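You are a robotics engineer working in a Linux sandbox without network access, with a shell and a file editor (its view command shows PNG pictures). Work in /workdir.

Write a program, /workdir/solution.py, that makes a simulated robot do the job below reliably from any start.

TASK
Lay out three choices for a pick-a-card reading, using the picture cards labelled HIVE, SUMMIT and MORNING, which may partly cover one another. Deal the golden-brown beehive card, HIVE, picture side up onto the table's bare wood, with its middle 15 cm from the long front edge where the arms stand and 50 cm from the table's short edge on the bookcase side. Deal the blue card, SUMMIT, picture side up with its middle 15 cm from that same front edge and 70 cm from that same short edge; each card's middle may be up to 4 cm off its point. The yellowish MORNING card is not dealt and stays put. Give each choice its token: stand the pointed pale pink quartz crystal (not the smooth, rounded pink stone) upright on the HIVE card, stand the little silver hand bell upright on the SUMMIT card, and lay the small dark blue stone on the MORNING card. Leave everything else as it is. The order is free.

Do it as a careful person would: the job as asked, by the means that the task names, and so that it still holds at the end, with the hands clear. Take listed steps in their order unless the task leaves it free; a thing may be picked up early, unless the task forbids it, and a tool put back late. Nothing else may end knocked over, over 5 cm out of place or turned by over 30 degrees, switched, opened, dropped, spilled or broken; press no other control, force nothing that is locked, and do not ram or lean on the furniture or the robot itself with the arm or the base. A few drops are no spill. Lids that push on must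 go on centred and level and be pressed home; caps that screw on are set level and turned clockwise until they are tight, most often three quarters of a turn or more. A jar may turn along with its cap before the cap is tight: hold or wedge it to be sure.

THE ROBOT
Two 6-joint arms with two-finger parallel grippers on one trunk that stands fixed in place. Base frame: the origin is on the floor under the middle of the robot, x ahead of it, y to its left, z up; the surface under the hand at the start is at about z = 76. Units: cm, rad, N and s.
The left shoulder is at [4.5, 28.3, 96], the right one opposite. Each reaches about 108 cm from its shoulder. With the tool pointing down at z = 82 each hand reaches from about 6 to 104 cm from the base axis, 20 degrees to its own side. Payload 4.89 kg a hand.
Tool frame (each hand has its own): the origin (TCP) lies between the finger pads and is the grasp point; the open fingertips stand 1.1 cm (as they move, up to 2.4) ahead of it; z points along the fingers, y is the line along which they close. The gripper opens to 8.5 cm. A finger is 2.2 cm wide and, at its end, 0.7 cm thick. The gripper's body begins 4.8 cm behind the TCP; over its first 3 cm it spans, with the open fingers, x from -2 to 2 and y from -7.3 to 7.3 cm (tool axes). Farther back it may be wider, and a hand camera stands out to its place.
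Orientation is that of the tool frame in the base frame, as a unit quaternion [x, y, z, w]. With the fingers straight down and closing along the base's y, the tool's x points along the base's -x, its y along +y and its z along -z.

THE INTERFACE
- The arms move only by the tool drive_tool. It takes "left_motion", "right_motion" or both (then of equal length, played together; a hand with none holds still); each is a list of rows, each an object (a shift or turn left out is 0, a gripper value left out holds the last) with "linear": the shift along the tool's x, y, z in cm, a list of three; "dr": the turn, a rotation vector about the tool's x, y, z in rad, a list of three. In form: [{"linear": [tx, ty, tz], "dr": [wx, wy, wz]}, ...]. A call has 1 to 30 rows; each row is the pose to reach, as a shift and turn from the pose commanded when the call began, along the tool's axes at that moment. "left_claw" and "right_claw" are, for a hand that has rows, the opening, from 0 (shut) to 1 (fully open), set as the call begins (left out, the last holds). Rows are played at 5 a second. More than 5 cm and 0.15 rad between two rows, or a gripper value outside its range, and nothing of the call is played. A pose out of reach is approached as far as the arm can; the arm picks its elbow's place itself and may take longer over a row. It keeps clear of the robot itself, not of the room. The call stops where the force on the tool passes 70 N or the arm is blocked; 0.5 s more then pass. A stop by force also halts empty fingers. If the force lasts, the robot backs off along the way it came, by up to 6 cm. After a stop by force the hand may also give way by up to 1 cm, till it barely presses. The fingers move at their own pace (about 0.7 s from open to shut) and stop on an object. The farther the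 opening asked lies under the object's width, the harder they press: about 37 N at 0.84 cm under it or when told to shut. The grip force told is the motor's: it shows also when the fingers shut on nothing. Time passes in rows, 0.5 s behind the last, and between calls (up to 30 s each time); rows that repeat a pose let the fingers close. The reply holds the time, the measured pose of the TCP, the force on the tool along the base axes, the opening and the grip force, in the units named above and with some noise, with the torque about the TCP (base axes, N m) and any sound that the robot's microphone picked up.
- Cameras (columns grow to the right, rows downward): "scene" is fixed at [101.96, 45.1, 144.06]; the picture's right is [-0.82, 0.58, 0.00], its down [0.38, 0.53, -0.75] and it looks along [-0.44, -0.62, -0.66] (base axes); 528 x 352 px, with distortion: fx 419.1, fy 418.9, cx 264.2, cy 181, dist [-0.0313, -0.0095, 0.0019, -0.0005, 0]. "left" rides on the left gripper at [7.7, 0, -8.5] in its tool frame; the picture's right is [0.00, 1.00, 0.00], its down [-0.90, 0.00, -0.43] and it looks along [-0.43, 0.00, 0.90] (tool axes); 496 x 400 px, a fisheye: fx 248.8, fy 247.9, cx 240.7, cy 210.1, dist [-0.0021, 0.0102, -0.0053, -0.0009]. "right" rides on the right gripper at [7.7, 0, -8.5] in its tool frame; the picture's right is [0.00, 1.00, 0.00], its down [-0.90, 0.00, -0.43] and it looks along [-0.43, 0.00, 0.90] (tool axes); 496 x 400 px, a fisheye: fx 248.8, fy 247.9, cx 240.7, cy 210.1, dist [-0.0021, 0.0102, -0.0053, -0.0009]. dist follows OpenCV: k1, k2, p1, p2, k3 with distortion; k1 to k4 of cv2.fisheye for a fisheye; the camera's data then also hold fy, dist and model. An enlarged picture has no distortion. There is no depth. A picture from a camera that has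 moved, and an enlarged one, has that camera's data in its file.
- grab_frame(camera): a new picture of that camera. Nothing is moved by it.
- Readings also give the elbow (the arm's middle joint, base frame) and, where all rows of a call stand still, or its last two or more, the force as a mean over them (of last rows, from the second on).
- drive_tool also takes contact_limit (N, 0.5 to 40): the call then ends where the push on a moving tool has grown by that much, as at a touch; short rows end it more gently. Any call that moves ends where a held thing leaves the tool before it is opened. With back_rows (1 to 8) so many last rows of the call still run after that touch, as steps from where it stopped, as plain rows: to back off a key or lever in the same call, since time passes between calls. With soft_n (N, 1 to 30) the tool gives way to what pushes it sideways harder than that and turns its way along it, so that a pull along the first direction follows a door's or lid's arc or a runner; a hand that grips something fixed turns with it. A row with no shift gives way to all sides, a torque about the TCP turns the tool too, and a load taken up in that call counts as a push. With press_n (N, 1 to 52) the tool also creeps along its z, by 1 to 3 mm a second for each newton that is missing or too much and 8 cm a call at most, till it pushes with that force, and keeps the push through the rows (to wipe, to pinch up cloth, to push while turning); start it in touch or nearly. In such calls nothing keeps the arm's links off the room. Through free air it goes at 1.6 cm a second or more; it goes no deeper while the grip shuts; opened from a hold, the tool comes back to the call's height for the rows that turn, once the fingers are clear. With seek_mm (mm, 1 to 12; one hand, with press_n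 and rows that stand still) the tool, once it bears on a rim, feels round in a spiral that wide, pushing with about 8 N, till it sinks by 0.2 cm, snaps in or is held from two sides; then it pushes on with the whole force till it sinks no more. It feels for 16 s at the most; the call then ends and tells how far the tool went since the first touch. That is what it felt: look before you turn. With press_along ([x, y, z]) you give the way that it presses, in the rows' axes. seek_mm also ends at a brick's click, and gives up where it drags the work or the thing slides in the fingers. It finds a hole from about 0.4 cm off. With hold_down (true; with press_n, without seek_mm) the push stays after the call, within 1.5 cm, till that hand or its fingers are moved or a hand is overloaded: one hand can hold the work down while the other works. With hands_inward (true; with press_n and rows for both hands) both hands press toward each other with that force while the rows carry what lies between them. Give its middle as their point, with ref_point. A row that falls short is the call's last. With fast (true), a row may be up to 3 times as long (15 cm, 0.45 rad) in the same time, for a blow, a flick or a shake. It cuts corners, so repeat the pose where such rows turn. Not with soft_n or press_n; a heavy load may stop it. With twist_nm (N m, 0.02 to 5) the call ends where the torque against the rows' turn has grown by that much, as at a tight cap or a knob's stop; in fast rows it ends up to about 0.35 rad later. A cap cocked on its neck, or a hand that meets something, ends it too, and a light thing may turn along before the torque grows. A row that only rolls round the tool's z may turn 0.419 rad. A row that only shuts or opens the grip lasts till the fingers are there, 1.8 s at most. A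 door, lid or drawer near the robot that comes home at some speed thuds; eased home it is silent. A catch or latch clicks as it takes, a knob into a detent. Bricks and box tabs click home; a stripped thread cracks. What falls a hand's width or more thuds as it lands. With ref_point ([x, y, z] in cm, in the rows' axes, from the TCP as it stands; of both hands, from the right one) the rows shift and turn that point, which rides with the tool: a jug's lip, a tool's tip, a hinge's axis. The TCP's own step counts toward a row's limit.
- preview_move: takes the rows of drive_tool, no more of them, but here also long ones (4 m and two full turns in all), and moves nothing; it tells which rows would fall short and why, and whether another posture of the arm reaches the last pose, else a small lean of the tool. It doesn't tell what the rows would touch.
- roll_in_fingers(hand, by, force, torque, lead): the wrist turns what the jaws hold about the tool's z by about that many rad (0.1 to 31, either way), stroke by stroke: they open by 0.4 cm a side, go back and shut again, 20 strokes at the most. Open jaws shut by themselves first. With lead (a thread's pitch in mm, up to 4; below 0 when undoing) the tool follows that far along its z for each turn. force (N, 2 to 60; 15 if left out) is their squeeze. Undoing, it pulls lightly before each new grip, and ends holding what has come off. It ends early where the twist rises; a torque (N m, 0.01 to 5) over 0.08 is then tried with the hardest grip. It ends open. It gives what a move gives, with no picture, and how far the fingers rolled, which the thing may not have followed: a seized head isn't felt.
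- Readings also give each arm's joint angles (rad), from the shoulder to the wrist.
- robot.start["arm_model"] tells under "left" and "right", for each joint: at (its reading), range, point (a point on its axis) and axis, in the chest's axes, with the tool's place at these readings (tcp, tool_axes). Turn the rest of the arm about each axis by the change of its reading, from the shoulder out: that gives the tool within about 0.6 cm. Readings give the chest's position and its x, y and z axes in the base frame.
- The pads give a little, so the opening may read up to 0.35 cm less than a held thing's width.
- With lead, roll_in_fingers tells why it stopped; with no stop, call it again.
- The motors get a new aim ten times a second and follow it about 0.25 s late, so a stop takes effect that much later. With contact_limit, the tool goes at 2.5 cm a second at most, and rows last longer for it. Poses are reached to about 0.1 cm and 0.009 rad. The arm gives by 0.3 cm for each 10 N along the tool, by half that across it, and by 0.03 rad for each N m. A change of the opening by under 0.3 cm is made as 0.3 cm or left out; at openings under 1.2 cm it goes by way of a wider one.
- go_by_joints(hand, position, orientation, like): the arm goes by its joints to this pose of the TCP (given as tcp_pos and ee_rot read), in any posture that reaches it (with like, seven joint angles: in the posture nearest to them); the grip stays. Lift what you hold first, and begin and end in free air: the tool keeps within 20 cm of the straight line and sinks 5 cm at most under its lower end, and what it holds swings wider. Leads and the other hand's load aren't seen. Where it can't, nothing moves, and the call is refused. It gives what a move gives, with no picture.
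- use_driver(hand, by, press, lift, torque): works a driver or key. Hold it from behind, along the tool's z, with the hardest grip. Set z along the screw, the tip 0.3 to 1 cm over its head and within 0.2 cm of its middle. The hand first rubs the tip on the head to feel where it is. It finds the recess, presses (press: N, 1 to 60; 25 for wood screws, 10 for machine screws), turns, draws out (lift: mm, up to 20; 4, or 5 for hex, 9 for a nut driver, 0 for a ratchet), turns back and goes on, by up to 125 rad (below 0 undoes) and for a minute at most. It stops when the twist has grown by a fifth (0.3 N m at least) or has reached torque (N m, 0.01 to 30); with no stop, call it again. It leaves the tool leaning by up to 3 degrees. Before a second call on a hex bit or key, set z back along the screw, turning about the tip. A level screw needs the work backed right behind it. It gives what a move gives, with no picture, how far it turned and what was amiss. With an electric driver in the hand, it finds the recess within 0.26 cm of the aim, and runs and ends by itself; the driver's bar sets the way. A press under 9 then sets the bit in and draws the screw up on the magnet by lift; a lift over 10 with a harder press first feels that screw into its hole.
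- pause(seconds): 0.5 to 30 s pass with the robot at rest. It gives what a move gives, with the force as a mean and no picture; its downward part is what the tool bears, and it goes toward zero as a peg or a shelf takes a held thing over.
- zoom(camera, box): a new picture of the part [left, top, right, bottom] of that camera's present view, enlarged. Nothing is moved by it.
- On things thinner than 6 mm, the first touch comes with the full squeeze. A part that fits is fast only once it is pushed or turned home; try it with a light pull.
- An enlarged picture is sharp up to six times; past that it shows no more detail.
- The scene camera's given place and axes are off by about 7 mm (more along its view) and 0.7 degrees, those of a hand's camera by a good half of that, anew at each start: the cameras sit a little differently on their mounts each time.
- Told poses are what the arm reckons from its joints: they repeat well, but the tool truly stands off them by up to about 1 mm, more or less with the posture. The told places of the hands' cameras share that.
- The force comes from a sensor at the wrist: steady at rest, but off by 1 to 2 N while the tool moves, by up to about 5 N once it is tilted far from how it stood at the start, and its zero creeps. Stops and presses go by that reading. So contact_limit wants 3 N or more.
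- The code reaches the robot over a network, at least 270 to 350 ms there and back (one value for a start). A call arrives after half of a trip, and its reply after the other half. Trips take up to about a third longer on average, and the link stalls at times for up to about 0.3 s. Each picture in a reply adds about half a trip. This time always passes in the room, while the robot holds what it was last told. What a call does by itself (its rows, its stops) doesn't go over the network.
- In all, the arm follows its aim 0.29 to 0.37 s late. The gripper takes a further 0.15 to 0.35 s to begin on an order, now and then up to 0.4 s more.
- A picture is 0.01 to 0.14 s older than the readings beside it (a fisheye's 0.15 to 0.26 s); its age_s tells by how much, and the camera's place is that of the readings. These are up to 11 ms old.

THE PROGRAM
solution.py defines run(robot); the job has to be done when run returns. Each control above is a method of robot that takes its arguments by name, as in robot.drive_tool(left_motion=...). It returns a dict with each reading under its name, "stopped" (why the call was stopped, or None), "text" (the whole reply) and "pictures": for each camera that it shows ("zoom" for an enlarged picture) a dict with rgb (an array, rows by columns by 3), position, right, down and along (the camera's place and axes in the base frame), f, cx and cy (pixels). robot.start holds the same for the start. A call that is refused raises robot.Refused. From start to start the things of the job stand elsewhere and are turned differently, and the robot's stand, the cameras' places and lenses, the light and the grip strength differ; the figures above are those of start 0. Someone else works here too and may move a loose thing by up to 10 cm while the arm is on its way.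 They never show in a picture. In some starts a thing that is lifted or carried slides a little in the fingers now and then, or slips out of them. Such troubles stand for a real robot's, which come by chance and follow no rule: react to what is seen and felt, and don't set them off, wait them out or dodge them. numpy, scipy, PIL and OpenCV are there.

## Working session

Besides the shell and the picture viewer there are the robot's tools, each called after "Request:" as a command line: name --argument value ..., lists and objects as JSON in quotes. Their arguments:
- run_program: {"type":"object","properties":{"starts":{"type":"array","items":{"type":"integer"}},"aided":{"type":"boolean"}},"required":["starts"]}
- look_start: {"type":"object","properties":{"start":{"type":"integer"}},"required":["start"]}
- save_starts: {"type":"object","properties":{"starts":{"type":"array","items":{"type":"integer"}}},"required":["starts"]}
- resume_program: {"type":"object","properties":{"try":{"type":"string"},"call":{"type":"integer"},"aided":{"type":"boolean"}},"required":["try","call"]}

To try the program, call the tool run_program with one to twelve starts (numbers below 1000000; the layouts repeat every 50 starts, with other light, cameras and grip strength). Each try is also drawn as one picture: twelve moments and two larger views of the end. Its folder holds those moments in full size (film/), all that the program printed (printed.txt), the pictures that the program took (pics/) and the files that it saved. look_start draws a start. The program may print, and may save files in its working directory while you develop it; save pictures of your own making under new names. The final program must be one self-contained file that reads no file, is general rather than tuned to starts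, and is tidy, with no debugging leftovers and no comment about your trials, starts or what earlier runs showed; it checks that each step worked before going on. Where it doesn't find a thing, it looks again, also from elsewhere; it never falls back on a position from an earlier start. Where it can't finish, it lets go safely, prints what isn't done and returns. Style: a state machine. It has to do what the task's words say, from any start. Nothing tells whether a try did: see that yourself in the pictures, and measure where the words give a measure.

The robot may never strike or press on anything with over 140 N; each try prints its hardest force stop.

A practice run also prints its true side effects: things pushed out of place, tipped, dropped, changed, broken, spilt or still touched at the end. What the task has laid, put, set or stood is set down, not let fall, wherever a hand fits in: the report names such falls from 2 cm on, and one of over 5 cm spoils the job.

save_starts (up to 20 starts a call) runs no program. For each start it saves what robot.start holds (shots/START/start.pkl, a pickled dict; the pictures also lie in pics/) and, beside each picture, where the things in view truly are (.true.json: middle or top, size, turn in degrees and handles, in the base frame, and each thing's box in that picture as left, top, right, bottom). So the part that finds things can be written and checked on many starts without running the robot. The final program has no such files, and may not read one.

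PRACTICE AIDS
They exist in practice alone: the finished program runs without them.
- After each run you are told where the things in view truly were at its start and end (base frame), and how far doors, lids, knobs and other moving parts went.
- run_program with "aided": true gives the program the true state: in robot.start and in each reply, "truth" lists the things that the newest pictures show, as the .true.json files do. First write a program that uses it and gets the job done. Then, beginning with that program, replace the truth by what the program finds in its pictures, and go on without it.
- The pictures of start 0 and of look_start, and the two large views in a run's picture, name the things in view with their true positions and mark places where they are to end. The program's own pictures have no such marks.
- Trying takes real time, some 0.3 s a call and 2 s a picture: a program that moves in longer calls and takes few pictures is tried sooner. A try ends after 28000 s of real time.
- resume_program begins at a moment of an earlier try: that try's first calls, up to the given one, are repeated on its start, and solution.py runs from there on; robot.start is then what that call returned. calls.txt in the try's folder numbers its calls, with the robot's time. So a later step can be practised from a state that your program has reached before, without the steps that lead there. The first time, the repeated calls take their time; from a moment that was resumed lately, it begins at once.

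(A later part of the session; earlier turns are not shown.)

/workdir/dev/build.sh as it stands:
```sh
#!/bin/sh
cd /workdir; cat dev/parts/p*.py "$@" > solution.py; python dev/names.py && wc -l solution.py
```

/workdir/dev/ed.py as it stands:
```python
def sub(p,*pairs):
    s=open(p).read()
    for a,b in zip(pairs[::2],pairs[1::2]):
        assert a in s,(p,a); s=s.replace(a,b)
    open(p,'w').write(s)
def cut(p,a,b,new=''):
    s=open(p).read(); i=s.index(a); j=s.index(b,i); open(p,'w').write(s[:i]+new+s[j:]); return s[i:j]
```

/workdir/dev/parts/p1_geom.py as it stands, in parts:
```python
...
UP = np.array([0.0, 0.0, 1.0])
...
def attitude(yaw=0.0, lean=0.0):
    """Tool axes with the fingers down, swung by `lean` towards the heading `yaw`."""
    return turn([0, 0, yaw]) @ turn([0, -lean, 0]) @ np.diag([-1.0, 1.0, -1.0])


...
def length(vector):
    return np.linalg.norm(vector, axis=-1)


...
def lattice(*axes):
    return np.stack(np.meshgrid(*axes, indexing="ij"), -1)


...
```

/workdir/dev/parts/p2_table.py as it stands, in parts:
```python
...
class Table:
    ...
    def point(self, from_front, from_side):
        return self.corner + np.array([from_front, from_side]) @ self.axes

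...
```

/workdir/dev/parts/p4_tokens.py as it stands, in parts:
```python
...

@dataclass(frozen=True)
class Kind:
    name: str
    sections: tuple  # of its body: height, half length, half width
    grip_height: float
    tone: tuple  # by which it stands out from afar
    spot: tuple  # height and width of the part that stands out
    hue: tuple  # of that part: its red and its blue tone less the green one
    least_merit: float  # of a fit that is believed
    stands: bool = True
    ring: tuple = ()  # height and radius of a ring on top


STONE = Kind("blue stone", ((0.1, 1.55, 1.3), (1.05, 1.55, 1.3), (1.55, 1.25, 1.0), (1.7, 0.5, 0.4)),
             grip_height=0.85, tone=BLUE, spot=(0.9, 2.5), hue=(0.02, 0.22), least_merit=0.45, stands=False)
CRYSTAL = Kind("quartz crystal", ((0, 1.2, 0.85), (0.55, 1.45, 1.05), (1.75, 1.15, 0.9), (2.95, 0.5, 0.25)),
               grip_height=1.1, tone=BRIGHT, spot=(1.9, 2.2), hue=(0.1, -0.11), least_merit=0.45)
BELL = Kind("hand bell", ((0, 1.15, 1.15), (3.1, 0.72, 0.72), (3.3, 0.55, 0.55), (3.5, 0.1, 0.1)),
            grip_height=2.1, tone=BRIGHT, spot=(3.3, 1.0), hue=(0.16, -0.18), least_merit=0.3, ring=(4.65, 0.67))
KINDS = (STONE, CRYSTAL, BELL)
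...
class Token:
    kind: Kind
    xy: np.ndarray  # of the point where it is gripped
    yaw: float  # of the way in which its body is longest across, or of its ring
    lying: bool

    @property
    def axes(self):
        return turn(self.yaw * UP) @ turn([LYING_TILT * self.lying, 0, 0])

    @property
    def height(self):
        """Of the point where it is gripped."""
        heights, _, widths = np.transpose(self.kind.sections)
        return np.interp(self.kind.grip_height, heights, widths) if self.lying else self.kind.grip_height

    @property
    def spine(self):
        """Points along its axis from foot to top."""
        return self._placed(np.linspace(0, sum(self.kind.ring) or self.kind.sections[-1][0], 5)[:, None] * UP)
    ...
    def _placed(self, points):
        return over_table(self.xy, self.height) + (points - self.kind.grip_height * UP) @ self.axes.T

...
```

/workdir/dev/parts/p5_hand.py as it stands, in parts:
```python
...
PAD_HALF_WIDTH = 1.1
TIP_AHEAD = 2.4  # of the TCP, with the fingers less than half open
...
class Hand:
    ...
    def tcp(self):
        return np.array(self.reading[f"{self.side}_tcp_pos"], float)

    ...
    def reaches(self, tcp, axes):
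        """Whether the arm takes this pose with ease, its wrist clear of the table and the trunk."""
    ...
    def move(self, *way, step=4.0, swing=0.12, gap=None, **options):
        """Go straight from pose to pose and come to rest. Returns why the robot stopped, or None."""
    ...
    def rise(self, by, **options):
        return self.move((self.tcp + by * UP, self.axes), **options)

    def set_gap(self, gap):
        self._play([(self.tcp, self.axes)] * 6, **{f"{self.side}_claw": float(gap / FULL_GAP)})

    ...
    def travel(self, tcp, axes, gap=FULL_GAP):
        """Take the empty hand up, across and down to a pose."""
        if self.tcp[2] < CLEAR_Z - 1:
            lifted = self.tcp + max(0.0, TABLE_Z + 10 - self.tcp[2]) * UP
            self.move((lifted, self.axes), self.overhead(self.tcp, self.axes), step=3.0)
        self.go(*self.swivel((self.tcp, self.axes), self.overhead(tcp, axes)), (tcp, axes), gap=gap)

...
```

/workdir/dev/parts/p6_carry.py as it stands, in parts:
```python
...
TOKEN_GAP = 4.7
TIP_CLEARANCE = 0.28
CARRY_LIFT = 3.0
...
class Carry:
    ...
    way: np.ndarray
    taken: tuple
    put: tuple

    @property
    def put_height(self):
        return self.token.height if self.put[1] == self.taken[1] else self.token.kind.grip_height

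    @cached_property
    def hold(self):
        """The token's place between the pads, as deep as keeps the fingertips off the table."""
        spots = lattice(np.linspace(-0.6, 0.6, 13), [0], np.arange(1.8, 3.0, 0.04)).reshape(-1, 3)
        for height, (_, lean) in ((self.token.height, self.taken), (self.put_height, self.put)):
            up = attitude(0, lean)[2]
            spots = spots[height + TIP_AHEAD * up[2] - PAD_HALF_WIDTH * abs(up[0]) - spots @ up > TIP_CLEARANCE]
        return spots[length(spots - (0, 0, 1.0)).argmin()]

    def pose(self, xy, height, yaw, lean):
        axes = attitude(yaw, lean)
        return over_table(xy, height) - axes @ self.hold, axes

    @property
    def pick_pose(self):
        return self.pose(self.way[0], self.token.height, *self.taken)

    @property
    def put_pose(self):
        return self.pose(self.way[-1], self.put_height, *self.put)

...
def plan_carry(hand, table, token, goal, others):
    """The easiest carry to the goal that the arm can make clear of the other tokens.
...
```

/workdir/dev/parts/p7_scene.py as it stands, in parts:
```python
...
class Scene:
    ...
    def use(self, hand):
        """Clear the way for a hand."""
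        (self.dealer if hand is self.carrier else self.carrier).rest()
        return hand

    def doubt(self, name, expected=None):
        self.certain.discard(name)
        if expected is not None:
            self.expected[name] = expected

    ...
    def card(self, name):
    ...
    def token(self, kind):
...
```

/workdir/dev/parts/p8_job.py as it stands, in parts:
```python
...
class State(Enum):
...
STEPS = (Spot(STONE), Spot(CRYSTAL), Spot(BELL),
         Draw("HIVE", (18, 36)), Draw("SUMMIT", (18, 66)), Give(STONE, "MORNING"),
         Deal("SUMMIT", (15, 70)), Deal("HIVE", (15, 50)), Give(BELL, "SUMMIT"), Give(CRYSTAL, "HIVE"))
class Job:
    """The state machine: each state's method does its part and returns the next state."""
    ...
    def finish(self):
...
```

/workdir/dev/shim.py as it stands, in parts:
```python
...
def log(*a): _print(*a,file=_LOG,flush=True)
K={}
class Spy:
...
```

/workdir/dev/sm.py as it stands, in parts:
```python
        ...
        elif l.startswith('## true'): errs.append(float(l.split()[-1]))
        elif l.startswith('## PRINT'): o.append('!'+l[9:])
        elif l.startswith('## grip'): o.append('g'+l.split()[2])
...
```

Request:
run_program --starts '[75,1,2,3,7,9]'

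```text
start 75: the program ran to its end; ended at 751 s after 270 calls; force stops 0; side effects: none; picture: runs/014_start75/film.png
truly, at the start (base frame, cm): hive card middle [89.6, 8.1, 76.8], its own corners [[81.4, 10.7, 77.1], [84.2, 1.5, 76.3], [97.8, 5.5, 76.4], [95.0, 14.8, 77.1]], 100% lying open; bare table edge top [53.5, 0.0, 76.0], turned -90.0 degrees; summit card middle [90.9, 7.3, 76.6], its own corners [[84.9, 13.5, 77.2], [87.3, -0.5, 76.1], [96.9, 1.2, 76.1], [94.4, 15.1, 77.1]], 100% lying open; quartz crystal middle [90.1, -11.9, 77.5], turned -123.0 degrees; hand bell middle [84.3, -22.6, 78.8], turned -97.0 degrees; blue stone middle [62.6, -20.4, 76.8], turned 124.0 degrees; morning card middle [92.0, 5.1, 76.1], its own corners [[84.1, 8.6, 76.0], [85.9, -1.0, 76.1], [99.8, 1.6, 76.0], [98.1, 11.1, 76.0]], 100% lying open; purple stone middle [77.5, 41.0, 77.0], turned 145.0 degrees; shelter card middle [76.4, 41.1, 76.2], its own corners [[69.0, 45.5, 76.1], [69.6, 35.8, 76.1], [83.8, 36.7, 76.1], [83.2, 46.4, 76.1]], 100% lying open; rain card middle [76.5, 40.9, 76.1], its own corners [[69.1, 45.3, 76.1], [69.7, 35.6, 76.1], [83.9, 36.6, 76.1], [83.2, 46.3, 76.1]], 100% lying open; trust card middle [77.0, -42.6, 76.9], its own corners [[69.8, -37.9, 76.8], [70.0, -47.6, 76.8], [84.2, -47.3, 76.9], [84.0, -37.6, 76.9]], 100% lying open; moss card middle [77.0, -42.5, 76.8], its own corners [[69.8, -37.8, 76.8], [70.0, -47.5, 76.8], [84.2, -47.2, 76.8], [84.0, -37.5, 76.8]], 100% lying open; breeze card middle [77.0, -42.5, 76.8], its own corners [[69.7, -37.9, 76.7], [70.0, -47.6, 76.7], [84.2, -47.2, 76.7], [83.9, -37.5, 76.7]], 100% lying open; orchard card middle [77.0, -42.5, 76.7], its own corners [[69.8, -37.8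, 76.7], [70.0, -47.5, 76.7], [84.2, -47.2, 76.7], [84.0, -37.5, 76.7]], 100% lying open; nest card middle [77.0, -42.5, 76.5], its own corners [[69.8, -37.8, 76.5], [70.0, -47.5, 76.5], [84.2, -47.2, 76.5], [84.0, -37.5, 76.5]], 100% lying open; ember card middle [76.9, -42.5, 76.5], its own corners [[69.7, -37.8, 76.4], [69.9, -47.5, 76.4], [84.1, -47.2, 76.5], [83.9, -37.5, 76.4]], 100% lying open
truly, at the end (base frame, cm): hive card middle [55.2, 19.6, 76.0], its own corners [[48.2, 24.7, 76.0], [47.9, 15.0, 76.0], [62.1, 14.5, 76.0], [62.4, 24.2, 76.0]], 100% lying open; bare table edge top [53.5, 0.0, 76.0], turned -90.0 degrees; summit card middle [55.2, -0.4, 76.0], its own corners [[47.5, 3.4, 76.0], [54.4, -9.0, 76.0], [62.9, -4.2, 76.0], [55.9, 8.2, 76.0]], 100% lying open; quartz crystal middle [55.3, 20.0, 77.6], turned -118.0 degrees; hand bell middle [55.0, -0.2, 78.8], turned -70.0 degrees; blue stone middle [91.6, 5.4, 76.9], turned -174.0 degrees; morning card middle [92.0, 5.1, 76.0], its own corners [[84.1, 8.6, 76.0], [85.9, -1.0, 76.1], [99.8, 1.6, 76.0], [98.1, 11.1, 76.0]], 100% lying open; renewal card middle [76.9, 54.9, 76.2], its own corners [[70.2, 60.3, 76.1], [69.5, 50.6, 76.1], [83.6, 49.5, 76.1], [84.4, 59.2, 76.1]], 100% lying open; marbled listen card middle [77.5, -56.5, 76.1], its own corners [[69.9, -52.4, 76.0], [70.9, -62.1, 76.0], [85.1, -60.6, 76.0], [84.0, -51.0, 76.0]], 100% lying open; bloom card middle [77.0, 54.9, 76.1], its own corners [[70.3, 60.3, 76.1], [69.5, 50.7, 76.1], [83.7, 49.5, 76.1], [84.5, 59.2, 76.1]], 100% lying open; thaw card middle [77.0, 54.9, 76.0], its own corners [[70.3, 60.4, 76.0], [69.5, 50.7, 76.0], [83.7, 49.5, 76.0], [84.5, 59.2, 76.0]], 100% lying open; pink stone middle [78.0, 54.9, 77.0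], turned -74.0 degrees
truly, parts that move: lighter trigger slides from 0 (shut) to 9 (open) mm: -0 at the start, -0 to -0 on the way, -0 at the end; card box lid turns from 0 (shut) to 105 (open) degrees: -0 at the start, -0 to -0 on the way, -0 at the end
PICK_TOKEN: the fingers did not close on the quartz crystal
The reading is laid out.

start 1: the program ran to its end; ended at 726 s after 259 calls; force stops 0; side effects: none; picture: runs/014_start1/film.png
truly, at the start (base frame, cm): hive card middle [89.6, 13.1, 76.8], its own corners [[81.4, 15.7, 77.1], [84.2, 6.5, 76.3], [97.8, 10.5, 76.4], [95.0, 19.8, 77.1]], 100% lying open; bare table edge top [53.5, 5.0, 76.0], turned -90.0 degrees; summit card middle [90.9, 12.3, 76.6], its own corners [[84.9, 18.5, 77.2], [87.3, 4.5, 76.1], [96.9, 6.2, 76.1], [94.4, 20.1, 77.1]], 100% lying open; quartz crystal middle [85.2, -27.4, 77.5], turned -9.0 degrees; hand bell middle [74.4, -17.9, 78.8], turned -97.0 degrees; blue stone middle [50.8, -12.3, 76.8], turned 141.0 degrees; morning card middle [92.0, 10.1, 76.1], its own corners [[84.1, 13.6, 76.0], [85.9, 4.0, 76.1], [99.8, 6.6, 76.0], [98.1, 16.1, 76.0]], 100% lying open; trust card middle [77.0, -37.6, 76.9], its own corners [[69.8, -32.9, 76.8], [70.0, -42.6, 76.8], [84.2, -42.3, 76.9], [84.0, -32.6, 76.9]], 100% lying open; moss card middle [77.0, -37.5, 76.8], its own corners [[69.8, -32.8, 76.8], [70.0, -42.5, 76.8], [84.2, -42.2, 76.8], [84.0, -32.5, 76.8]], 100% lying open; breeze card middle [77.0, -37.5, 76.8], its own corners [[69.7, -32.9, 76.7], [70.0, -42.6, 76.7], [84.2, -42.2, 76.7], [83.9, -32.5, 76.7]], 100% lying open; orchard card middle [77.0, -37.5, 76.7], its own corners [[69.8, -32.8, 76.7], [70.0, -42.5, 76.7], [84.2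, -42.2, 76.7], [84.0, -32.5, 76.7]], 100% lying open; gate card middle [77.0, -37.5, 76.7], its own corners [[69.9, -32.8, 76.6], [70.0, -42.5, 76.6], [84.2, -42.3, 76.6], [84.1, -32.6, 76.6]], 100% lying open; tide card middle [77.0, -37.5, 76.6], its own corners [[69.8, -32.8, 76.6], [70.0, -42.5, 76.6], [84.2, -42.2, 76.6], [84.0, -32.5, 76.6]], 100% lying open; nest card middle [77.0, -37.5, 76.5], its own corners [[69.8, -32.8, 76.5], [70.0, -42.5, 76.5], [84.2, -42.2, 76.5], [84.0, -32.5, 76.5]], 100% lying open; ember card middle [76.9, -37.5, 76.5], its own corners [[69.7, -32.8, 76.4], [69.9, -42.5, 76.4], [84.1, -42.2, 76.5], [83.9, -32.5, 76.4]], 100% lying open; frost card middle [77.0, -37.5, 76.3], its own corners [[69.8, -32.7, 76.2], [70.0, -42.4, 76.2], [84.2, -42.2, 76.2], [84.0, -32.5, 76.2]], 100% lying open
truly, at the end (base frame, cm): hive card middle [55.3, 24.7, 76.0], its own corners [[47.7, 28.6, 76.0], [48.9, 19.0, 76.0], [63.0, 20.8, 76.0], [61.8, 30.4, 76.0]], 100% lying open; bare table edge top [53.5, 5.0, 76.0], turned -90.0 degrees; summit card middle [55.2, 4.7, 76.0], its own corners [[47.8, 9.1, 76.0], [53.8, -3.8, 76.0], [62.6, 0.3, 76.0], [56.6, 13.2, 76.0]], 100% lying open; quartz crystal middle [55.1, 24.7, 77.6], turned 50.0 degrees; hand bell middle [55.2, 4.9, 78.8], turned -71.0 degrees; blue stone middle [91.8, 10.6, 76.9], turned -165.0 degrees; morning card middle [92.0, 10.1, 76.0], its own corners [[84.1, 13.6, 76.0], [85.8, 4.0, 76.1], [99.8, 6.5, 76.0], [98.1, 16.1, 76.0]], 100% lying open; renewal card middle [76.9, 59.9, 76.2], its own corners [[70.2, 65.3, 76.1], [69.5, 55.6, 76.1], [83.6, 54.5, 76.1], [84.4, 64.2, 76.1]], 100% lying open; bloom card middle [77.0, 59.9, 76.1], its own corners [[70.3, 65.3, 76.1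], [69.6, 55.7, 76.1], [83.7, 54.5, 76.1], [84.5, 64.2, 76.1]], 100% lying open; thaw card middle [77.0, 59.9, 76.0], its own corners [[70.3, 65.4, 76.0], [69.5, 55.7, 76.0], [83.7, 54.5, 76.0], [84.5, 64.2, 76.0]], 100% lying open; pink stone middle [78.0, 59.9, 77.0], turned -74.0 degrees
truly, parts that move: lighter trigger slides from 0 (shut) to 9 (open) mm: -0 at the start, -0 to -0 on the way, -0 at the end
The reading is laid out.

start 2: the program ran to its end; ended at 695 s after 241 calls; force stops 0; side effects: none; picture: runs/014_start2/film.png
truly, at the start (base frame, cm): hive card middle [89.6, 8.1, 76.8], its own corners [[81.4, 10.7, 77.1], [84.2, 1.5, 76.3], [97.8, 5.5, 76.4], [95.0, 14.8, 77.1]], 100% lying open; bare table edge top [53.5, 0.0, 76.0], turned -90.0 degrees; summit card middle [90.9, 7.3, 76.6], its own corners [[84.9, 13.5, 77.2], [87.3, -0.5, 76.1], [96.9, 1.2, 76.1], [94.4, 15.1, 77.1]], 100% lying open; quartz crystal middle [101.7, -27.2, 77.5], turned 71.0 degrees; hand bell middle [74.9, -23.8, 78.8], turned -83.0 degrees; blue stone middle [57.7, -44.4, 76.8], turned -174.0 degrees; morning card middle [92.0, 5.1, 76.1], its own corners [[84.1, 8.6, 76.0], [85.9, -1.0, 76.1], [99.8, 1.6, 76.0], [98.1, 11.1, 76.0]], 100% lying open; purple stone middle [77.5, 41.0, 77.0], turned 145.0 degrees; rain card middle [76.5, 40.9, 76.1], its own corners [[69.1, 45.3, 76.1], [69.7, 35.6, 76.1], [83.9, 36.6, 76.1], [83.2, 46.3, 76.1]], 100% lying open; shelter card middle [76.4, 41.1, 76.2], its own corners [[69.0, 45.5, 76.1], [69.6, 35.8, 76.1], [83.8, 36.7, 76.1], [83.2, 46.4, 76.1]], 100% lying open; bottle cap middle [95.1, 21.4, 83.5], turned -70.0 degrees; marbled begin card middle [76.4, -4.1, 76.1], its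 own corners [[70.5, 2.1, 76.0], [68.4, -7.4, 76.0], [82.3, -10.4, 76.0], [84.3, -0.9, 76.1]], 100% lying open; marbled breathe card middle [79.4, -2.7, 76.0], its own corners [[71.7, 1.1, 76.0], [73.1, -8.5, 76.0], [87.1, -6.5, 76.0], [85.7, 3.1, 76.0]], 100% lying open; jasper chip middle [91.7, 19.7, 76.3], turned -70.0 degrees; bottle cap middle [97.2, 15.0, 83.5], turned -56.0 degrees; mint oil bottle middle [95.1, 21.4, 80.0], turned -70.0 degrees
truly, at the end (base frame, cm): hive card middle [55.3, 19.7, 76.0], its own corners [[47.1, 22.1, 76.0], [50.1, 12.9, 76.0], [63.6, 17.3, 76.0], [60.6, 26.5, 76.0]], 100% lying open; bare table edge top [53.5, 0.0, 76.0], turned -90.0 degrees; summit card middle [55.2, -0.3, 76.0], its own corners [[49.3, 6.0, 76.0], [51.5, -8.0, 76.0], [61.1, -6.6, 76.0], [58.9, 7.5, 76.0]], 100% lying open; quartz crystal middle [55.2, 19.4, 77.6], turned 70.0 degrees; hand bell middle [55.1, -0.4, 78.8], turned -59.0 degrees; blue stone middle [91.5, 5.1, 76.9], turned -160.0 degrees; morning card middle [92.0, 4.8, 76.0], its own corners [[84.3, 8.6, 76.0], [85.7, -1.0, 76.1], [99.7, 1.0, 76.0], [98.3, 10.6, 76.0]], 100% lying open; renewal card middle [76.9, 54.9, 76.2], its own corners [[70.2, 60.3, 76.1], [69.5, 50.6, 76.1], [83.6, 49.5, 76.1], [84.4, 59.2, 76.1]], 100% lying open; bloom card middle [77.0, 54.9, 76.1], its own corners [[70.3, 60.3, 76.1], [69.5, 50.7, 76.1], [83.7, 49.5, 76.1], [84.5, 59.2, 76.1]], 100% lying open; pink stone middle [78.0, 54.9, 77.0], turned -74.0 degrees; marbled listen card middle [77.5, -56.5, 76.1], its own corners [[69.9, -52.4, 76.0], [70.9, -62.1, 76.0], [85.1, -60.6, 76.0], [84.0, -51.0, 76.0]], 100% lying open
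truly, parts that move: lighter trigger slides from 0 (shut) to 9 (open) mm: -0 at the start, -0 to -0 on the way, -0 at the end
The reading is laid out.

start 3: the program ran to its end; ended at 680 s after 240 calls; force stops 0; side effects: none; picture: runs/014_start3/film.png
truly, at the start (base frame, cm): hive card middle [84.6, 13.1, 76.8], its own corners [[76.4, 15.7, 77.1], [79.2, 6.5, 76.3], [92.8, 10.5, 76.4], [90.0, 19.8, 77.1]], 100% lying open; bare table edge top [48.5, 5.0, 76.0], turned -90.0 degrees; summit card middle [85.9, 12.3, 76.6], its own corners [[79.9, 18.5, 77.2], [82.3, 4.5, 76.1], [91.9, 6.2, 76.1], [89.4, 20.1, 77.1]], 100% lying open; quartz crystal middle [88.6, -4.2, 77.5], turned -134.0 degrees; hand bell middle [72.6, -14.7, 78.8], turned 80.0 degrees; blue stone middle [59.0, -4.2, 76.8], turned 37.0 degrees; morning card middle [87.0, 10.1, 76.1], its own corners [[79.1, 13.6, 76.0], [80.9, 4.0, 76.1], [94.8, 6.6, 76.0], [93.1, 16.1, 76.0]], 100% lying open; bottle cap middle [90.1, 26.4, 83.5], turned -70.0 degrees; bottle cap middle [92.2, 20.0, 83.5], turned -56.0 degrees; purple stone middle [72.5, 46.0, 77.0], turned 145.0 degrees; marbled begin card middle [71.4, 0.9, 76.1], its own corners [[65.5, 7.1, 76.0], [63.4, -2.4, 76.0], [77.3, -5.4, 76.0], [79.3, 4.1, 76.1]], 100% lying open; white taper candle middle [98.7, 16.6, 93.8], turned -90.0 degrees; mint oil bottle middle [90.1, 26.4, 80.0], turned -70.0 degrees; rain card middle [71.5, 45.9, 76.1], its own corners [[64.1, 50.3, 76.1], [64.7, 40.6, 76.1], [78.9, 41.6, 76.1], [78.2, 51.3, 76.1]], 100% lying open; shelter card middle [71.4, 46.1, 76.2], its own corners [[64.0, 50.5, 76.1], [64.6, 40.8, 76.1], [78.8, 41.7, 76.1], [78.2, 51.4, 76.1]], 100% lying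 open; jasper chip middle [86.7, 24.7, 76.3], turned -70.0 degrees
truly, at the end (base frame, cm): hive card middle [50.1, 24.9, 76.0], its own corners [[43.5, 30.4, 76.0], [42.5, 20.8, 76.0], [56.7, 19.3, 76.0], [57.7, 29.0, 76.0]], 100% lying open; bare table edge top [48.5, 5.0, 76.0], turned -90.0 degrees; summit card middle [50.2, 4.8, 76.0], its own corners [[44.1, 10.8, 76.0], [46.7, -3.1, 76.0], [56.3, -1.3, 76.0], [53.6, 12.6, 76.0]], 100% lying open; quartz crystal middle [50.3, 25.0, 77.6], turned -120.0 degrees; hand bell middle [50.3, 4.8, 78.8], turned 105.0 degrees; blue stone middle [87.1, 10.0, 76.9], turned 33.0 degrees; morning card middle [87.0, 10.1, 76.0], its own corners [[79.1, 13.6, 76.0], [80.9, 4.0, 76.1], [94.8, 6.6, 76.0], [93.1, 16.1, 76.0]], 100% lying open; renewal card middle [71.9, 59.9, 76.2], its own corners [[65.2, 65.3, 76.1], [64.5, 55.6, 76.1], [78.6, 54.5, 76.1], [79.4, 64.2, 76.1]], 100% lying open; bloom card middle [72.0, 59.9, 76.1], its own corners [[65.3, 65.3, 76.1], [64.6, 55.7, 76.1], [78.7, 54.5, 76.1], [79.5, 64.2, 76.1]], 100% lying open; pink stone middle [73.0, 59.9, 77.0], turned -74.0 degrees; marbled listen card middle [72.5, -51.5, 76.1], its own corners [[64.9, -47.4, 76.0], [65.9, -57.1, 76.0], [80.1, -55.6, 76.0], [79.0, -46.0, 76.0]], 100% lying open; shelter card middle [71.4, 46.1, 76.2], its own corners [[64.0, 50.5, 76.1], [64.6, 40.8, 76.1], [78.8, 41.7, 76.1], [78.2, 51.4, 76.1]], 100% lying open; purple stone middle [72.5, 46.0, 77.0], turned 145.0 degrees; rain card middle [71.5, 45.9, 76.1], its own corners [[64.1, 50.3, 76.1], [64.7, 40.6, 76.1], [78.9, 41.6, 76.1], [78.2, 51.3, 76.1]], 100% lying open
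truly, parts that move: lighter trigger slides from 0 (shut) to 9 (open) mm: -0 at the start, -0 to -0 on the way, -0 at the end
The reading is laid out.

start 7: the program ran to its end; ended at 1354 s after 507 calls; force stops 0; side effects: quartz tipped; picture: runs/014_start7/film.png
truly, at the start (base frame, cm): hive card middle [84.6, 8.1, 76.8], its own corners [[76.4, 10.7, 77.1], [79.2, 1.5, 76.3], [92.8, 5.5, 76.4], [90.0, 14.8, 77.1]], 100% lying open; bare table edge top [48.5, 0.0, 76.0], turned -90.0 degrees; summit card middle [85.9, 7.3, 76.6], its own corners [[79.9, 13.5, 77.2], [82.3, -0.5, 76.1], [91.9, 1.2, 76.1], [89.4, 15.1, 77.1]], 100% lying open; quartz crystal middle [87.3, -26.3, 77.5], turned -53.0 degrees; hand bell middle [88.1, -15.4, 78.8], turned 99.0 degrees; blue stone middle [41.6, -22.6, 76.8], turned -170.0 degrees; morning card middle [87.0, 5.1, 76.1], its own corners [[79.1, 8.6, 76.0], [80.9, -1.0, 76.1], [94.8, 1.6, 76.0], [93.1, 11.1, 76.0]], 100% lying open; trust card middle [72.0, -42.6, 76.9], its own corners [[64.8, -37.9, 76.8], [65.0, -47.6, 76.8], [79.2, -47.3, 76.9], [79.0, -37.6, 76.9]], 100% lying open; moss card middle [72.0, -42.5, 76.8], its own corners [[64.8, -37.8, 76.8], [65.0, -47.5, 76.8], [79.2, -47.2, 76.8], [79.0, -37.5, 76.8]], 100% lying open; ember card middle [71.9, -42.5, 76.5], its own corners [[64.7, -37.8, 76.4], [64.9, -47.5, 76.4], [79.1, -47.2, 76.5], [78.9, -37.5, 76.4]], 100% lying open; frost card middle [72.0, -42.5, 76.3], its own corners [[64.8, -37.7, 76.2], [65.0, -47.4, 76.2], [79.2, -47.2, 76.2], [79.0, -37.5, 76.2]], 100% lying open; harvest card middle [72.0, -42.5, 76.1], its own corners [[64.8, -37.8, 76.1], [65.0, -47.5, 76.1], [79.2, -47.2, 76.1], [79.0, -37.5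, 76.1]], 100% lying open; lighter trigger middle [85.4, -38.5, 76.9], slid to -0.0 (shut 0.0, open 0.9); candle lighter middle [85.6, -41.3, 76.9], turned -90.0 degrees; bottle cap middle [90.1, 21.4, 83.5], turned -70.0 degrees; marbled listen card middle [72.5, -56.5, 76.1], its own corners [[64.9, -52.4, 76.0], [65.9, -62.1, 76.0], [80.1, -60.6, 76.0], [79.0, -51.0, 76.0]], 100% lying open
truly, at the end (base frame, cm): hive card middle [49.3, 20.7, 76.1], its own corners [[42.4, 25.9, 76.0], [41.9, 16.2, 76.0], [56.1, 15.5, 76.0], [56.6, 25.2, 76.0]], 100% lying open; bare table edge top [48.5, 0.0, 76.0], turned -90.0 degrees; summit card middle [50.4, -0.1, 76.0], its own corners [[42.1, 2.0, 76.0], [51.5, -8.6, 76.0], [58.8, -2.2, 76.0], [49.4, 8.4, 76.0]], 100% lying open; quartz crystal middle [59.9, 24.8, 76.8], turned -54.0 degrees; hand bell middle [50.2, 0.1, 78.8], turned 123.0 degrees; blue stone middle [86.6, 5.2, 76.9], turned -158.0 degrees; morning card middle [87.2, 4.6, 76.0], its own corners [[79.3, 8.0, 76.0], [81.2, -1.5, 76.1], [95.1, 1.2, 76.0], [93.3, 10.7, 76.0]], 100% lying open; renewal card middle [71.9, 54.9, 76.2], its own corners [[65.2, 60.3, 76.1], [64.5, 50.6, 76.1], [78.6, 49.5, 76.1], [79.4, 59.2, 76.1]], 100% lying open; bloom card middle [72.0, 54.9, 76.1], its own corners [[65.3, 60.3, 76.1], [64.5, 50.7, 76.1], [78.7, 49.5, 76.1], [79.5, 59.2, 76.1]], 100% lying open; pink stone middle [73.0, 54.9, 77.0], turned -74.0 degrees; marbled listen card middle [72.5, -56.5, 76.1], its own corners [[64.9, -52.4, 76.0], [65.9, -62.1, 76.0], [80.1, -60.6, 76.0], [79.0, -51.0, 76.0]], 100% lying open; trust card middle [72.0, -42.6, 76.9], its own corners [[64.8, -37.9, 76.8], [65.0, -47.6, 76.8], [79.2, -47.3, 76.9], [79.0, -37.6, 76.9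]], 100% lying open; moss card middle [72.0, -42.5, 76.8], its own corners [[64.8, -37.8, 76.8], [65.0, -47.5, 76.8], [79.2, -47.2, 76.8], [79.0, -37.5, 76.8]], 100% lying open; frost card middle [72.0, -42.5, 76.3], its own corners [[64.8, -37.7, 76.2], [65.0, -47.4, 76.2], [79.2, -47.2, 76.2], [79.0, -37.5, 76.2]], 100% lying open; shelter card middle [71.4, 41.1, 76.2], its own corners [[64.0, 45.5, 76.1], [64.6, 35.8, 76.1], [78.8, 36.7, 76.1], [78.2, 46.4, 76.1]], 100% lying open; purple stone middle [72.5, 41.0, 77.0], turned 145.0 degrees
truly, parts that move: lighter trigger slides from 0 (shut) to 9 (open) mm: -0 at the start, -0 to -0 on the way, -0 at the end
CARRY_TOKEN: the quartz crystal slipped from the fingers
PICK_TOKEN: the fingers did not close on the quartz crystal
PICK_TOKEN: the fingers did not close on the quartz crystal
PICK_TOKEN: the fingers did not close on the quartz crystal
PICK_TOKEN: the fingers did not close on the quartz crystal
PICK_TOKEN: the fingers did not close on the quartz crystal
PICK_TOKEN: the fingers did not close on the quartz crystal
PICK_TOKEN: the fingers did not close on the quartz crystal
PICK_TOKEN: the fingers did not close on the quartz crystal
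PICK_TOKEN: the fingers did not close on the quartz crystal
PICK_TOKEN: the fingers did not close on the quartz crystal
PICK_TOKEN: the fingers did not close on the quartz crystal
PICK_TOKEN: the fingers did not close on the quartz crystal
PICK_TOKEN: the fingers did not close on the quartz crystal
PICK_TOKEN: the fingers did not close on the quartz crystal
Not done: stand the quartz crystal on the HIVE card.

start 9: the program ran to its end; ended at 699 s after 246 calls; force stops 0; side effects: none; picture: runs/014_start9/film.png
truly, at the start (base frame, cm): hive card middle [79.6, 8.1, 76.8], its own corners [[71.4, 10.7, 77.1], [74.2, 1.5, 76.3], [87.8, 5.5, 76.4], [85.0, 14.8, 77.1]], 100% lying open; bare table edge top [43.5, 0.0, 76.0], turned -90.0 degrees; summit card middle [80.9, 7.3, 76.6], its own corners [[74.9, 13.5, 77.2], [77.3, -0.5, 76.1], [86.9, 1.2, 76.1], [84.4, 15.1, 77.1]], 100% lying open; quartz crystal middle [75.5, -19.3, 77.5], turned 55.0 degrees; hand bell middle [85.7, -28.5, 78.8], turned 86.0 degrees; blue stone middle [47.6, -3.9, 76.8], turned 59.0 degrees; morning card middle [82.0, 5.1, 76.1], its own corners [[74.1, 8.6, 76.0], [75.9, -1.0, 76.1], [89.8, 1.6, 76.0], [88.1, 11.1, 76.0]], 100% lying open; purple stone middle [67.5, 41.0, 77.0], turned 145.0 degrees; rain card middle [66.5, 40.9, 76.1], its own corners [[59.1, 45.3, 76.1], [59.7, 35.6, 76.1], [73.9, 36.6, 76.1], [73.2, 46.3, 76.1]], 100% lying open; shelter card middle [66.4, 41.1, 76.2], its own corners [[59.0, 45.5, 76.1], [59.6, 35.8, 76.1], [73.8, 36.7, 76.1], [73.2, 46.4, 76.1]], 100% lying open; bottle cap middle [85.1, 21.4, 83.5], turned -70.0 degrees; mint oil bottle middle [85.1, 21.4, 80.0], turned -70.0 degrees; jasper chip middle [81.7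, 19.7, 76.3], turned -70.0 degrees; white tealight middle [82.5, 33.0, 76.7], turned -90.0 degrees; bottle cap middle [87.2, 15.0, 83.5], turned -56.0 degrees; green stone middle [82.7, 14.6, 76.4], turned -52.0 degrees
truly, at the end (base frame, cm): hive card middle [45.4, 19.7, 76.0], its own corners [[38.3, 24.6, 76.0], [38.3, 14.9, 76.0], [52.5, 14.9, 76.0], [52.5, 24.6, 76.0]], 100% lying open; bare table edge top [43.5, 0.0, 76.0], turned -90.0 degrees; summit card middle [45.3, -0.3, 76.0], its own corners [[38.6, 5.1, 76.0], [42.7, -8.5, 76.0], [52.0, -5.7, 76.0], [47.9, 7.9, 76.0]], 100% lying open; quartz crystal middle [45.3, 19.7, 77.6], turned 68.0 degrees; hand bell middle [45.3, -0.1, 78.8], turned 122.0 degrees; blue stone middle [81.9, 5.1, 76.9], turned 36.0 degrees; morning card middle [82.0, 5.1, 76.0], its own corners [[74.1, 8.6, 76.0], [75.8, -0.9, 76.1], [89.8, 1.6, 76.0], [88.1, 11.2, 76.0]], 100% lying open; pink stone middle [68.0, 54.9, 77.0], turned -74.0 degrees; renewal card middle [66.9, 54.9, 76.2], its own corners [[60.2, 60.3, 76.1], [59.5, 50.6, 76.1], [73.6, 49.5, 76.1], [74.4, 59.2, 76.1]], 100% lying open; marbled listen card middle [67.5, -56.5, 76.1], its own corners [[59.9, -52.4, 76.0], [60.9, -62.1, 76.0], [75.1, -60.6, 76.0], [74.0, -50.9, 76.0]], 100% lying open; bloom card middle [67.0, 54.9, 76.1], its own corners [[60.3, 60.3, 76.1], [59.5, 50.7, 76.1], [73.7, 49.5, 76.1], [74.5, 59.2, 76.1]], 100% lying open; thaw card middle [67.0, 54.9, 76.0], its own corners [[60.3, 60.4, 76.0], [59.5, 50.7, 76.0], [73.7, 49.5, 76.0], [74.5, 59.2, 76.0]], 100% lying open; trust card middle [67.0, -42.6, 76.9], its own corners [[59.8, -37.9, 76.8], [60.0, -47.6, 76.8], [74.2, -47.3, 76.9], [74.0, -37.6, 76.9]], 100% lying open; moss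 card middle [67.0, -42.5, 76.8], its own corners [[59.8, -37.8, 76.8], [60.0, -47.5, 76.8], [74.2, -47.2, 76.8], [74.0, -37.5, 76.8]], 100% lying open; orchard card middle [67.0, -42.5, 76.7], its own corners [[59.8, -37.8, 76.7], [60.0, -47.5, 76.7], [74.2, -47.2, 76.7], [74.0, -37.5, 76.7]], 100% lying open; gate card middle [67.0, -42.5, 76.7], its own corners [[59.9, -37.8, 76.6], [60.0, -47.5, 76.6], [74.2, -47.3, 76.6], [74.1, -37.6, 76.6]], 100% lying open
truly, parts that move: lighter trigger slides from 0 (shut) to 9 (open) mm: -0 at the start, -0 to -0 on the way, -0 at the end
The reading is laid out.
```

```bash
cd /workdir && python dev/sm.py 014
```

```text
start1 err 0 stone0.86 crystal0.7 bell0.49 card0.86 hHI0.71 hSU0.84 hst0.98 hbe0.39 hcr0.77 :: bell [101.6,-54.1] LYING 4.0 0.13|bell [93.4,-45.1] LYING 4.0 0.14|bell [98.6,-52.2] LYING 4.0 0.13|t2.76|t3.65|g2.51|t2.95|t2.66|t2.74|g1.85|t3.81|g1.88|t3.02|!The reading is laid out.
start2 err 0 stone0.76 crystal0.67 bell0.4 card0.85 hHI0.76 hSU0.92 hst0.85 hbe0.44 hcr0.92 :: t2.73|t3.61|g2.44|t3.02|t2.63|t2.68|g1.88|t3.92|g1.99|t2.95|!The reading is laid out.
start3 err 0 stone0.8 crystal0.61 bell0.44 card0.85 hHI0.66 hSU0.86 hst0.94 hbe0.41 hcr0.93 :: t2.78|t3.59|g2.52|t2.9|t2.68|t2.7|g1.87|t3.95|g1.95|t3.01|!The reading is laid out.
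start7 err 0 stone0.85 crystal0.83 bell0.42 card0.86 hHI0.72 hSU0.94 hst0.86 hbe0.49 hcr0.75 :: t2.71|t3.52|g2.47|t2.87|t2.67|t2.67|g1.85|t3.99|g1.97|  184 r 542.6 [56.12,7.58,82.07] gap 0.0 30.7 stopped in row 13 (right hand): the held thing left the tool; the commanded pose is now the measured one|!CARRY_TOKEN: the quartz crystal slipped from the fingers|crystal [58.5,3.1] LYING 4.0 0.79|  197 r 574.1 [59.13,1.84,78.93] gap 0.0 27.2 stopped in row 2 (right hand): the held thing left the tool; the commanded pose is now the measured one|g0.0|!PICK_TOKEN: the fingers did not close on the quartz crystal|crystal [57.4,5.8] LYING 4.0 0.84|carry [1.51,0.6] [2.15,-0.95] [-0.1,0.0,2.4] near 8.08|  210 r 608.9 [57.34,4.33,78.95] gap 0.0 27.0 stopped in row 2 (right hand): the held thing left the tool; the commanded pose is now the measured one|g0.0|!PICK_TOKEN: the fingers did not close on the quartz crystal|crystal [57.8,7.5] LYING 4.0 0.80|  223 r 643.1 [58.17,6.15,78.97] gap 0.0 26.9 stopped in row 3 (right hand): the held thing left the tool; the commanded pose is now the measured one|g0.0|!PICK_TOKEN: the fingers did not close on the quartz crystal|crystal [57.1,11.5] LYING 4.0 0.81|  236 r 677.6 [57.26,10.05,78.84] gap 0.0 30.3 stopped in row 2 (right hand): the held thing left the tool; the commanded pose is now the measured one|g0.0|!PICK_TOKEN: the fingers did not close on the quartz crystal|crystal [57.1,13.3] LYING 4.0 0.82|crystal [57.1,13.3] LYING 4.0 0.83|  293 r 818.6 [57.06,11.76,78.95] gap 0.0 31.0 stopped in row 1 (right hand): the held thing left the tool; the commanded pose is now the measured one|g0.0|!PICK_TOKEN: the fingers did not close on the quartz crystal|crystal [57.4,14.7] LYING 4.0 0.78|g0.0|!PICK_TOKEN: the fingers did not close on the quartz crystal|crystal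 [57.3,16.4] LYING 4.0 0.79|g0.0|!PICK_TOKEN: the fingers did not close on the quartz crystal|crystal [57.2,17.2] LYING 4.0 0.78|  332 r 922.4 [57.26,15.81,78.93] gap 0.0 24.2 stopped in row 2 (right hand): the held thing left the tool; the commanded pose is now the measured one|g0.0|!PICK_TOKEN: the fingers did not close on the quartz crystal|crystal [57.4,18.9] LYING 4.0 0.83|g0.0|!PICK_TOKEN: the fingers did not close on the quartz crystal|crystal [57.4,19.8] LYING 4.0 0.80|crystal [57.4,19.8] LYING 4.0 0.79|g0.0|!PICK_TOKEN: the fingers did not close on the quartz crystal|crystal [57.6,20.7] LYING 4.0 0.83|  415 r 1129.4 [57.03,19.36,78.88] gap 0.0 30.1 stopped in row 1 (right hand): the held thing left the tool; the commanded pose is now the measured one|g0.0|!PICK_TOKEN: the fingers did not close on the quartz crystal|crystal [58.7,22.0] LYING 4.0 0.81|g0.0|!PICK_TOKEN: the fingers did not close on the quartz crystal|crystal [59.4,23.2] LYING 4.0 0.78|g0.0|!PICK_TOKEN: the fingers did not close on the quartz crystal|crystal [59.8,24.1] LYING 4.0 0.74|  454 r 1229.3 [58.89,22.98,79.23] gap 0.0 27.6 stopped in row 2 (right hand): the held thing left the tool; the commanded pose is now the measured one|g0.0|!PICK_TOKEN: the fingers did not close on the quartz crystal|crystal [60.1,25.0] LYING 4.0 0.72|crystal [60.2,25.0] LYING 4.0 0.72|!Not done: stand the quartz crystal on the HIVE card.
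start75 err 0 stone0.84 crystal0.54 bell0.46 card0.86 hHI0.69 hSU0.91 hst0.79 hbe0.42 hcr0.88 :: bell [100.1,-52.9] LYING 4.0 0.17|t2.76|t3.62|g2.68|t2.99|t2.75|t2.73|g1.79|t3.89|g0.0|!PICK_TOKEN: the fingers did not close on the quartz crystal|crystal [92.1,-10.7] LYING 4.0 0.21|crystal [89.9,-18.8] up 11.0 0.85|g1.96|t3.02|!The reading is laid out.
start9 err 0 stone0.78 crystal0.71 bell0.46 card0.85 hHI0.69 hSU0.84 hst0.95 hbe0.49 hcr0.93 :: bell [88.2,-53.9] LYING 4.0 0.10|t2.8|t3.69|g2.59|t2.98|t2.75|t2.76|g1.84|t3.89|g2.0|t2.99|!The reading is laid out.
```

```bash
cd /workdir/dev && grep -A2 -B1 '^## touch True [23]\.[09].* gap [12]' ../runs/014_start3/log.txt | cut -c1-75 | head -14; python - <<'E'
from ed import *
sub('parts/p4_tokens.py','    grip_height: float\n','    grip_at: tuple  # how far from its foot it is gripped when upright and when lying\n',
'grip_height=0.85','grip_at=(0.85, 0.85)','grip_height=1.1','grip_at=(1.1, 0.6)','grip_height=2.1','grip_at=(2.1, 1.7)',
'''        return np.interp(self.kind.grip_height, heights, widths) if self.lying else self.kind.grip_height''',
'''        return np.interp(self.grip_at, heights, widths) if self.lying else self.grip_at''',
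'(points - self.kind.grip_height * UP)','(points - self.grip_at * UP)',
'''    @property
    def height(self):''','''    @property
    def grip_at(self):
        return self.kind.grip_at[self.lying]

    @property
    def height(self):''')
cut('parts/p6_carry.py','    @property\n    def put_height','    def pose(','''    @cached_property
    def hold(self):
        """The token's place between the pads, as deep as keeps the fingertips off the table."""
        spots = lattice(np.linspace(-0.4, 0.4, 9), [0], np.arange(1.8, 3.0, 0.04)).reshape(-1, 3)
        spots = spots[tip_drop(spots, self.taken[1]) < self.token.height - TIP_CLEARANCE]
        return spots[length(spots - (0, 0, 1.0)).argmin()]

    @property
    def put_height(self):
        righted = self.put[1] != self.taken[1]
        return max(self.token.grip_at if righted else self.token.height, tip_drop(self.hold, self.put[1]))

''')
sub('parts/p6_carry.py','@dataclass\nclass Carry','''def tip_drop(points, lean):
    """How far the fingertips reach below points that are given in tool axes."""
    up = attitude(0, lean)[2]
    return points @ up - TIP_AHEAD * up[2] + PAD_HALF_WIDTH * abs(up[0])


@dataclass
class Carry''','TIP_CLEARANCE = 0.28','TIP_CLEARANCE = 0.25')
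E
cat > e7.py <<'E'
CYC=(CRYSTAL,BELL,CRYSTAL,BELL,STONE)*2+(CRYSTAL,BELL)
def drive(job,steps):
    job.agenda=list(steps); job.attempts=0; job.round=1; state=State.CHECK if job.scene else State.SURVEY
    while job.agenda:
        try: state=getattr(job,state.name.lower())()
        except Trouble as t: log('## PRINT',state.name,t); state=State.RECOVER
def run(robot):
    robot=Spy(robot); job=Job(robot); rng=np.random.default_rng(int(job.dealer.tcp[0]*100)+SEED); drive(job,STEPS); sc=job.scene; R=job.carrier
    for kind in CYC:
        step,=[s for s in STEPS if isinstance(s,Give) and s.kind is kind]
        if step in job.undone: continue
        tok=sc.token(kind); oth=[o for o in sc.tokens.values() if o is not tok]; sc.use(R)
        while 1:
            a,b=([15,100],[51,65]) if kind is STONE else ([rng.uniform(35,58),rng.uniform(80,100)],[15,70 if kind is BELL else 50])
            goal=sc.table.point(*(a+rng.uniform(0,1)*np.subtract(b,a)+rng.normal(0,2,2)))
            if min(length(goal-o.xy) for o in oth)>8: break
        c=plan_carry(R,sc.table,tok,goal,oth); p,A=c.pick_pose; R.travel(p+7*UP,A,gap=4.7); R.move((p,A),step=.7); R.set_gap(0); R.move(*c.poses,step=2)
        for l in (-.6,-.4,-.2,0,.3):
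            q=c.pose(goal,tok.height+3,c.put[0],l)
            if R.reaches(*q): break
        R.move(q); R.set_gap(6); R.rise(8); sc.doubt(kind.name,goal+rng.normal(0,2,2)); robot.grab_frame(camera='right'); t=K[kind.name]
        log('## PRINT\n## PRINT DROP',kind.name.split()[1],t['centre'][:2],t['tilt'],'@%d'%robot.n); drive(job,[step]); t=K[kind.name]
        log('## PRINT',('FAIL' if step in job.undone else 'OK'),t['tilt'],'%.1f'%length(np.subtract(t['centre'],K[step.card.lower()+' card']['centre'])[:2]))
    job.finish()
SEED=0
E
sed -i "s/o.append('!'+l\[9:\])/o.append('!'+l[9:].replace('the ','').replace('quartz ','') if l[9:] else '\\\\n')/" sm.py; ./build.sh dev/shim.py dev/e7.py
```

```text
  114 r 334.0 [86.94, 9.88, 78.9] F [0.7, 0.4, 0.9] gap 2.52 33.6 stopped i
## touch True 2.9 gap 2.52
  115 r 335.6 [86.93, 9.86, 78.95] F [0.9, 0.3, -0.2] gap 2.52 33.8 
  116 r 338.1 [86.93, 9.86, 78.95] F [1.1, 0.3, -0.3] gap 4.68 0.1 
--
  167 r 488.9 [49.89, 4.45, 79.95] F [0.7, 0.1, 0.1] gap 1.87 33.6 stopped 
## touch True 3.95 gap 1.87
  168 r 490.5 [49.88, 4.45, 80.02] F [0.6, 0.6, -0.5] gap 1.87 33.9 
  169 r 493.0 [49.88, 4.46, 80.02] F [1.2, 0.4, -0.5] gap 4.76 0.1 
--
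  186 r 549.8 [50.21, 24.77, 79.01] F [2.1, 0.6, 0.8] gap 1.95 33.8 stopped
## touch True 3.01 gap 1.95
  187 r 551.3 [50.1, 24.71, 79.11] F [1.6, 0.8, -0.8] gap 1.95 33.3 
  188 r 554.1 [50.1, 24.71, 79.12] F [1.5, 0.7, -0.4] gap 4.73 0.0 
1299 solution.py
```

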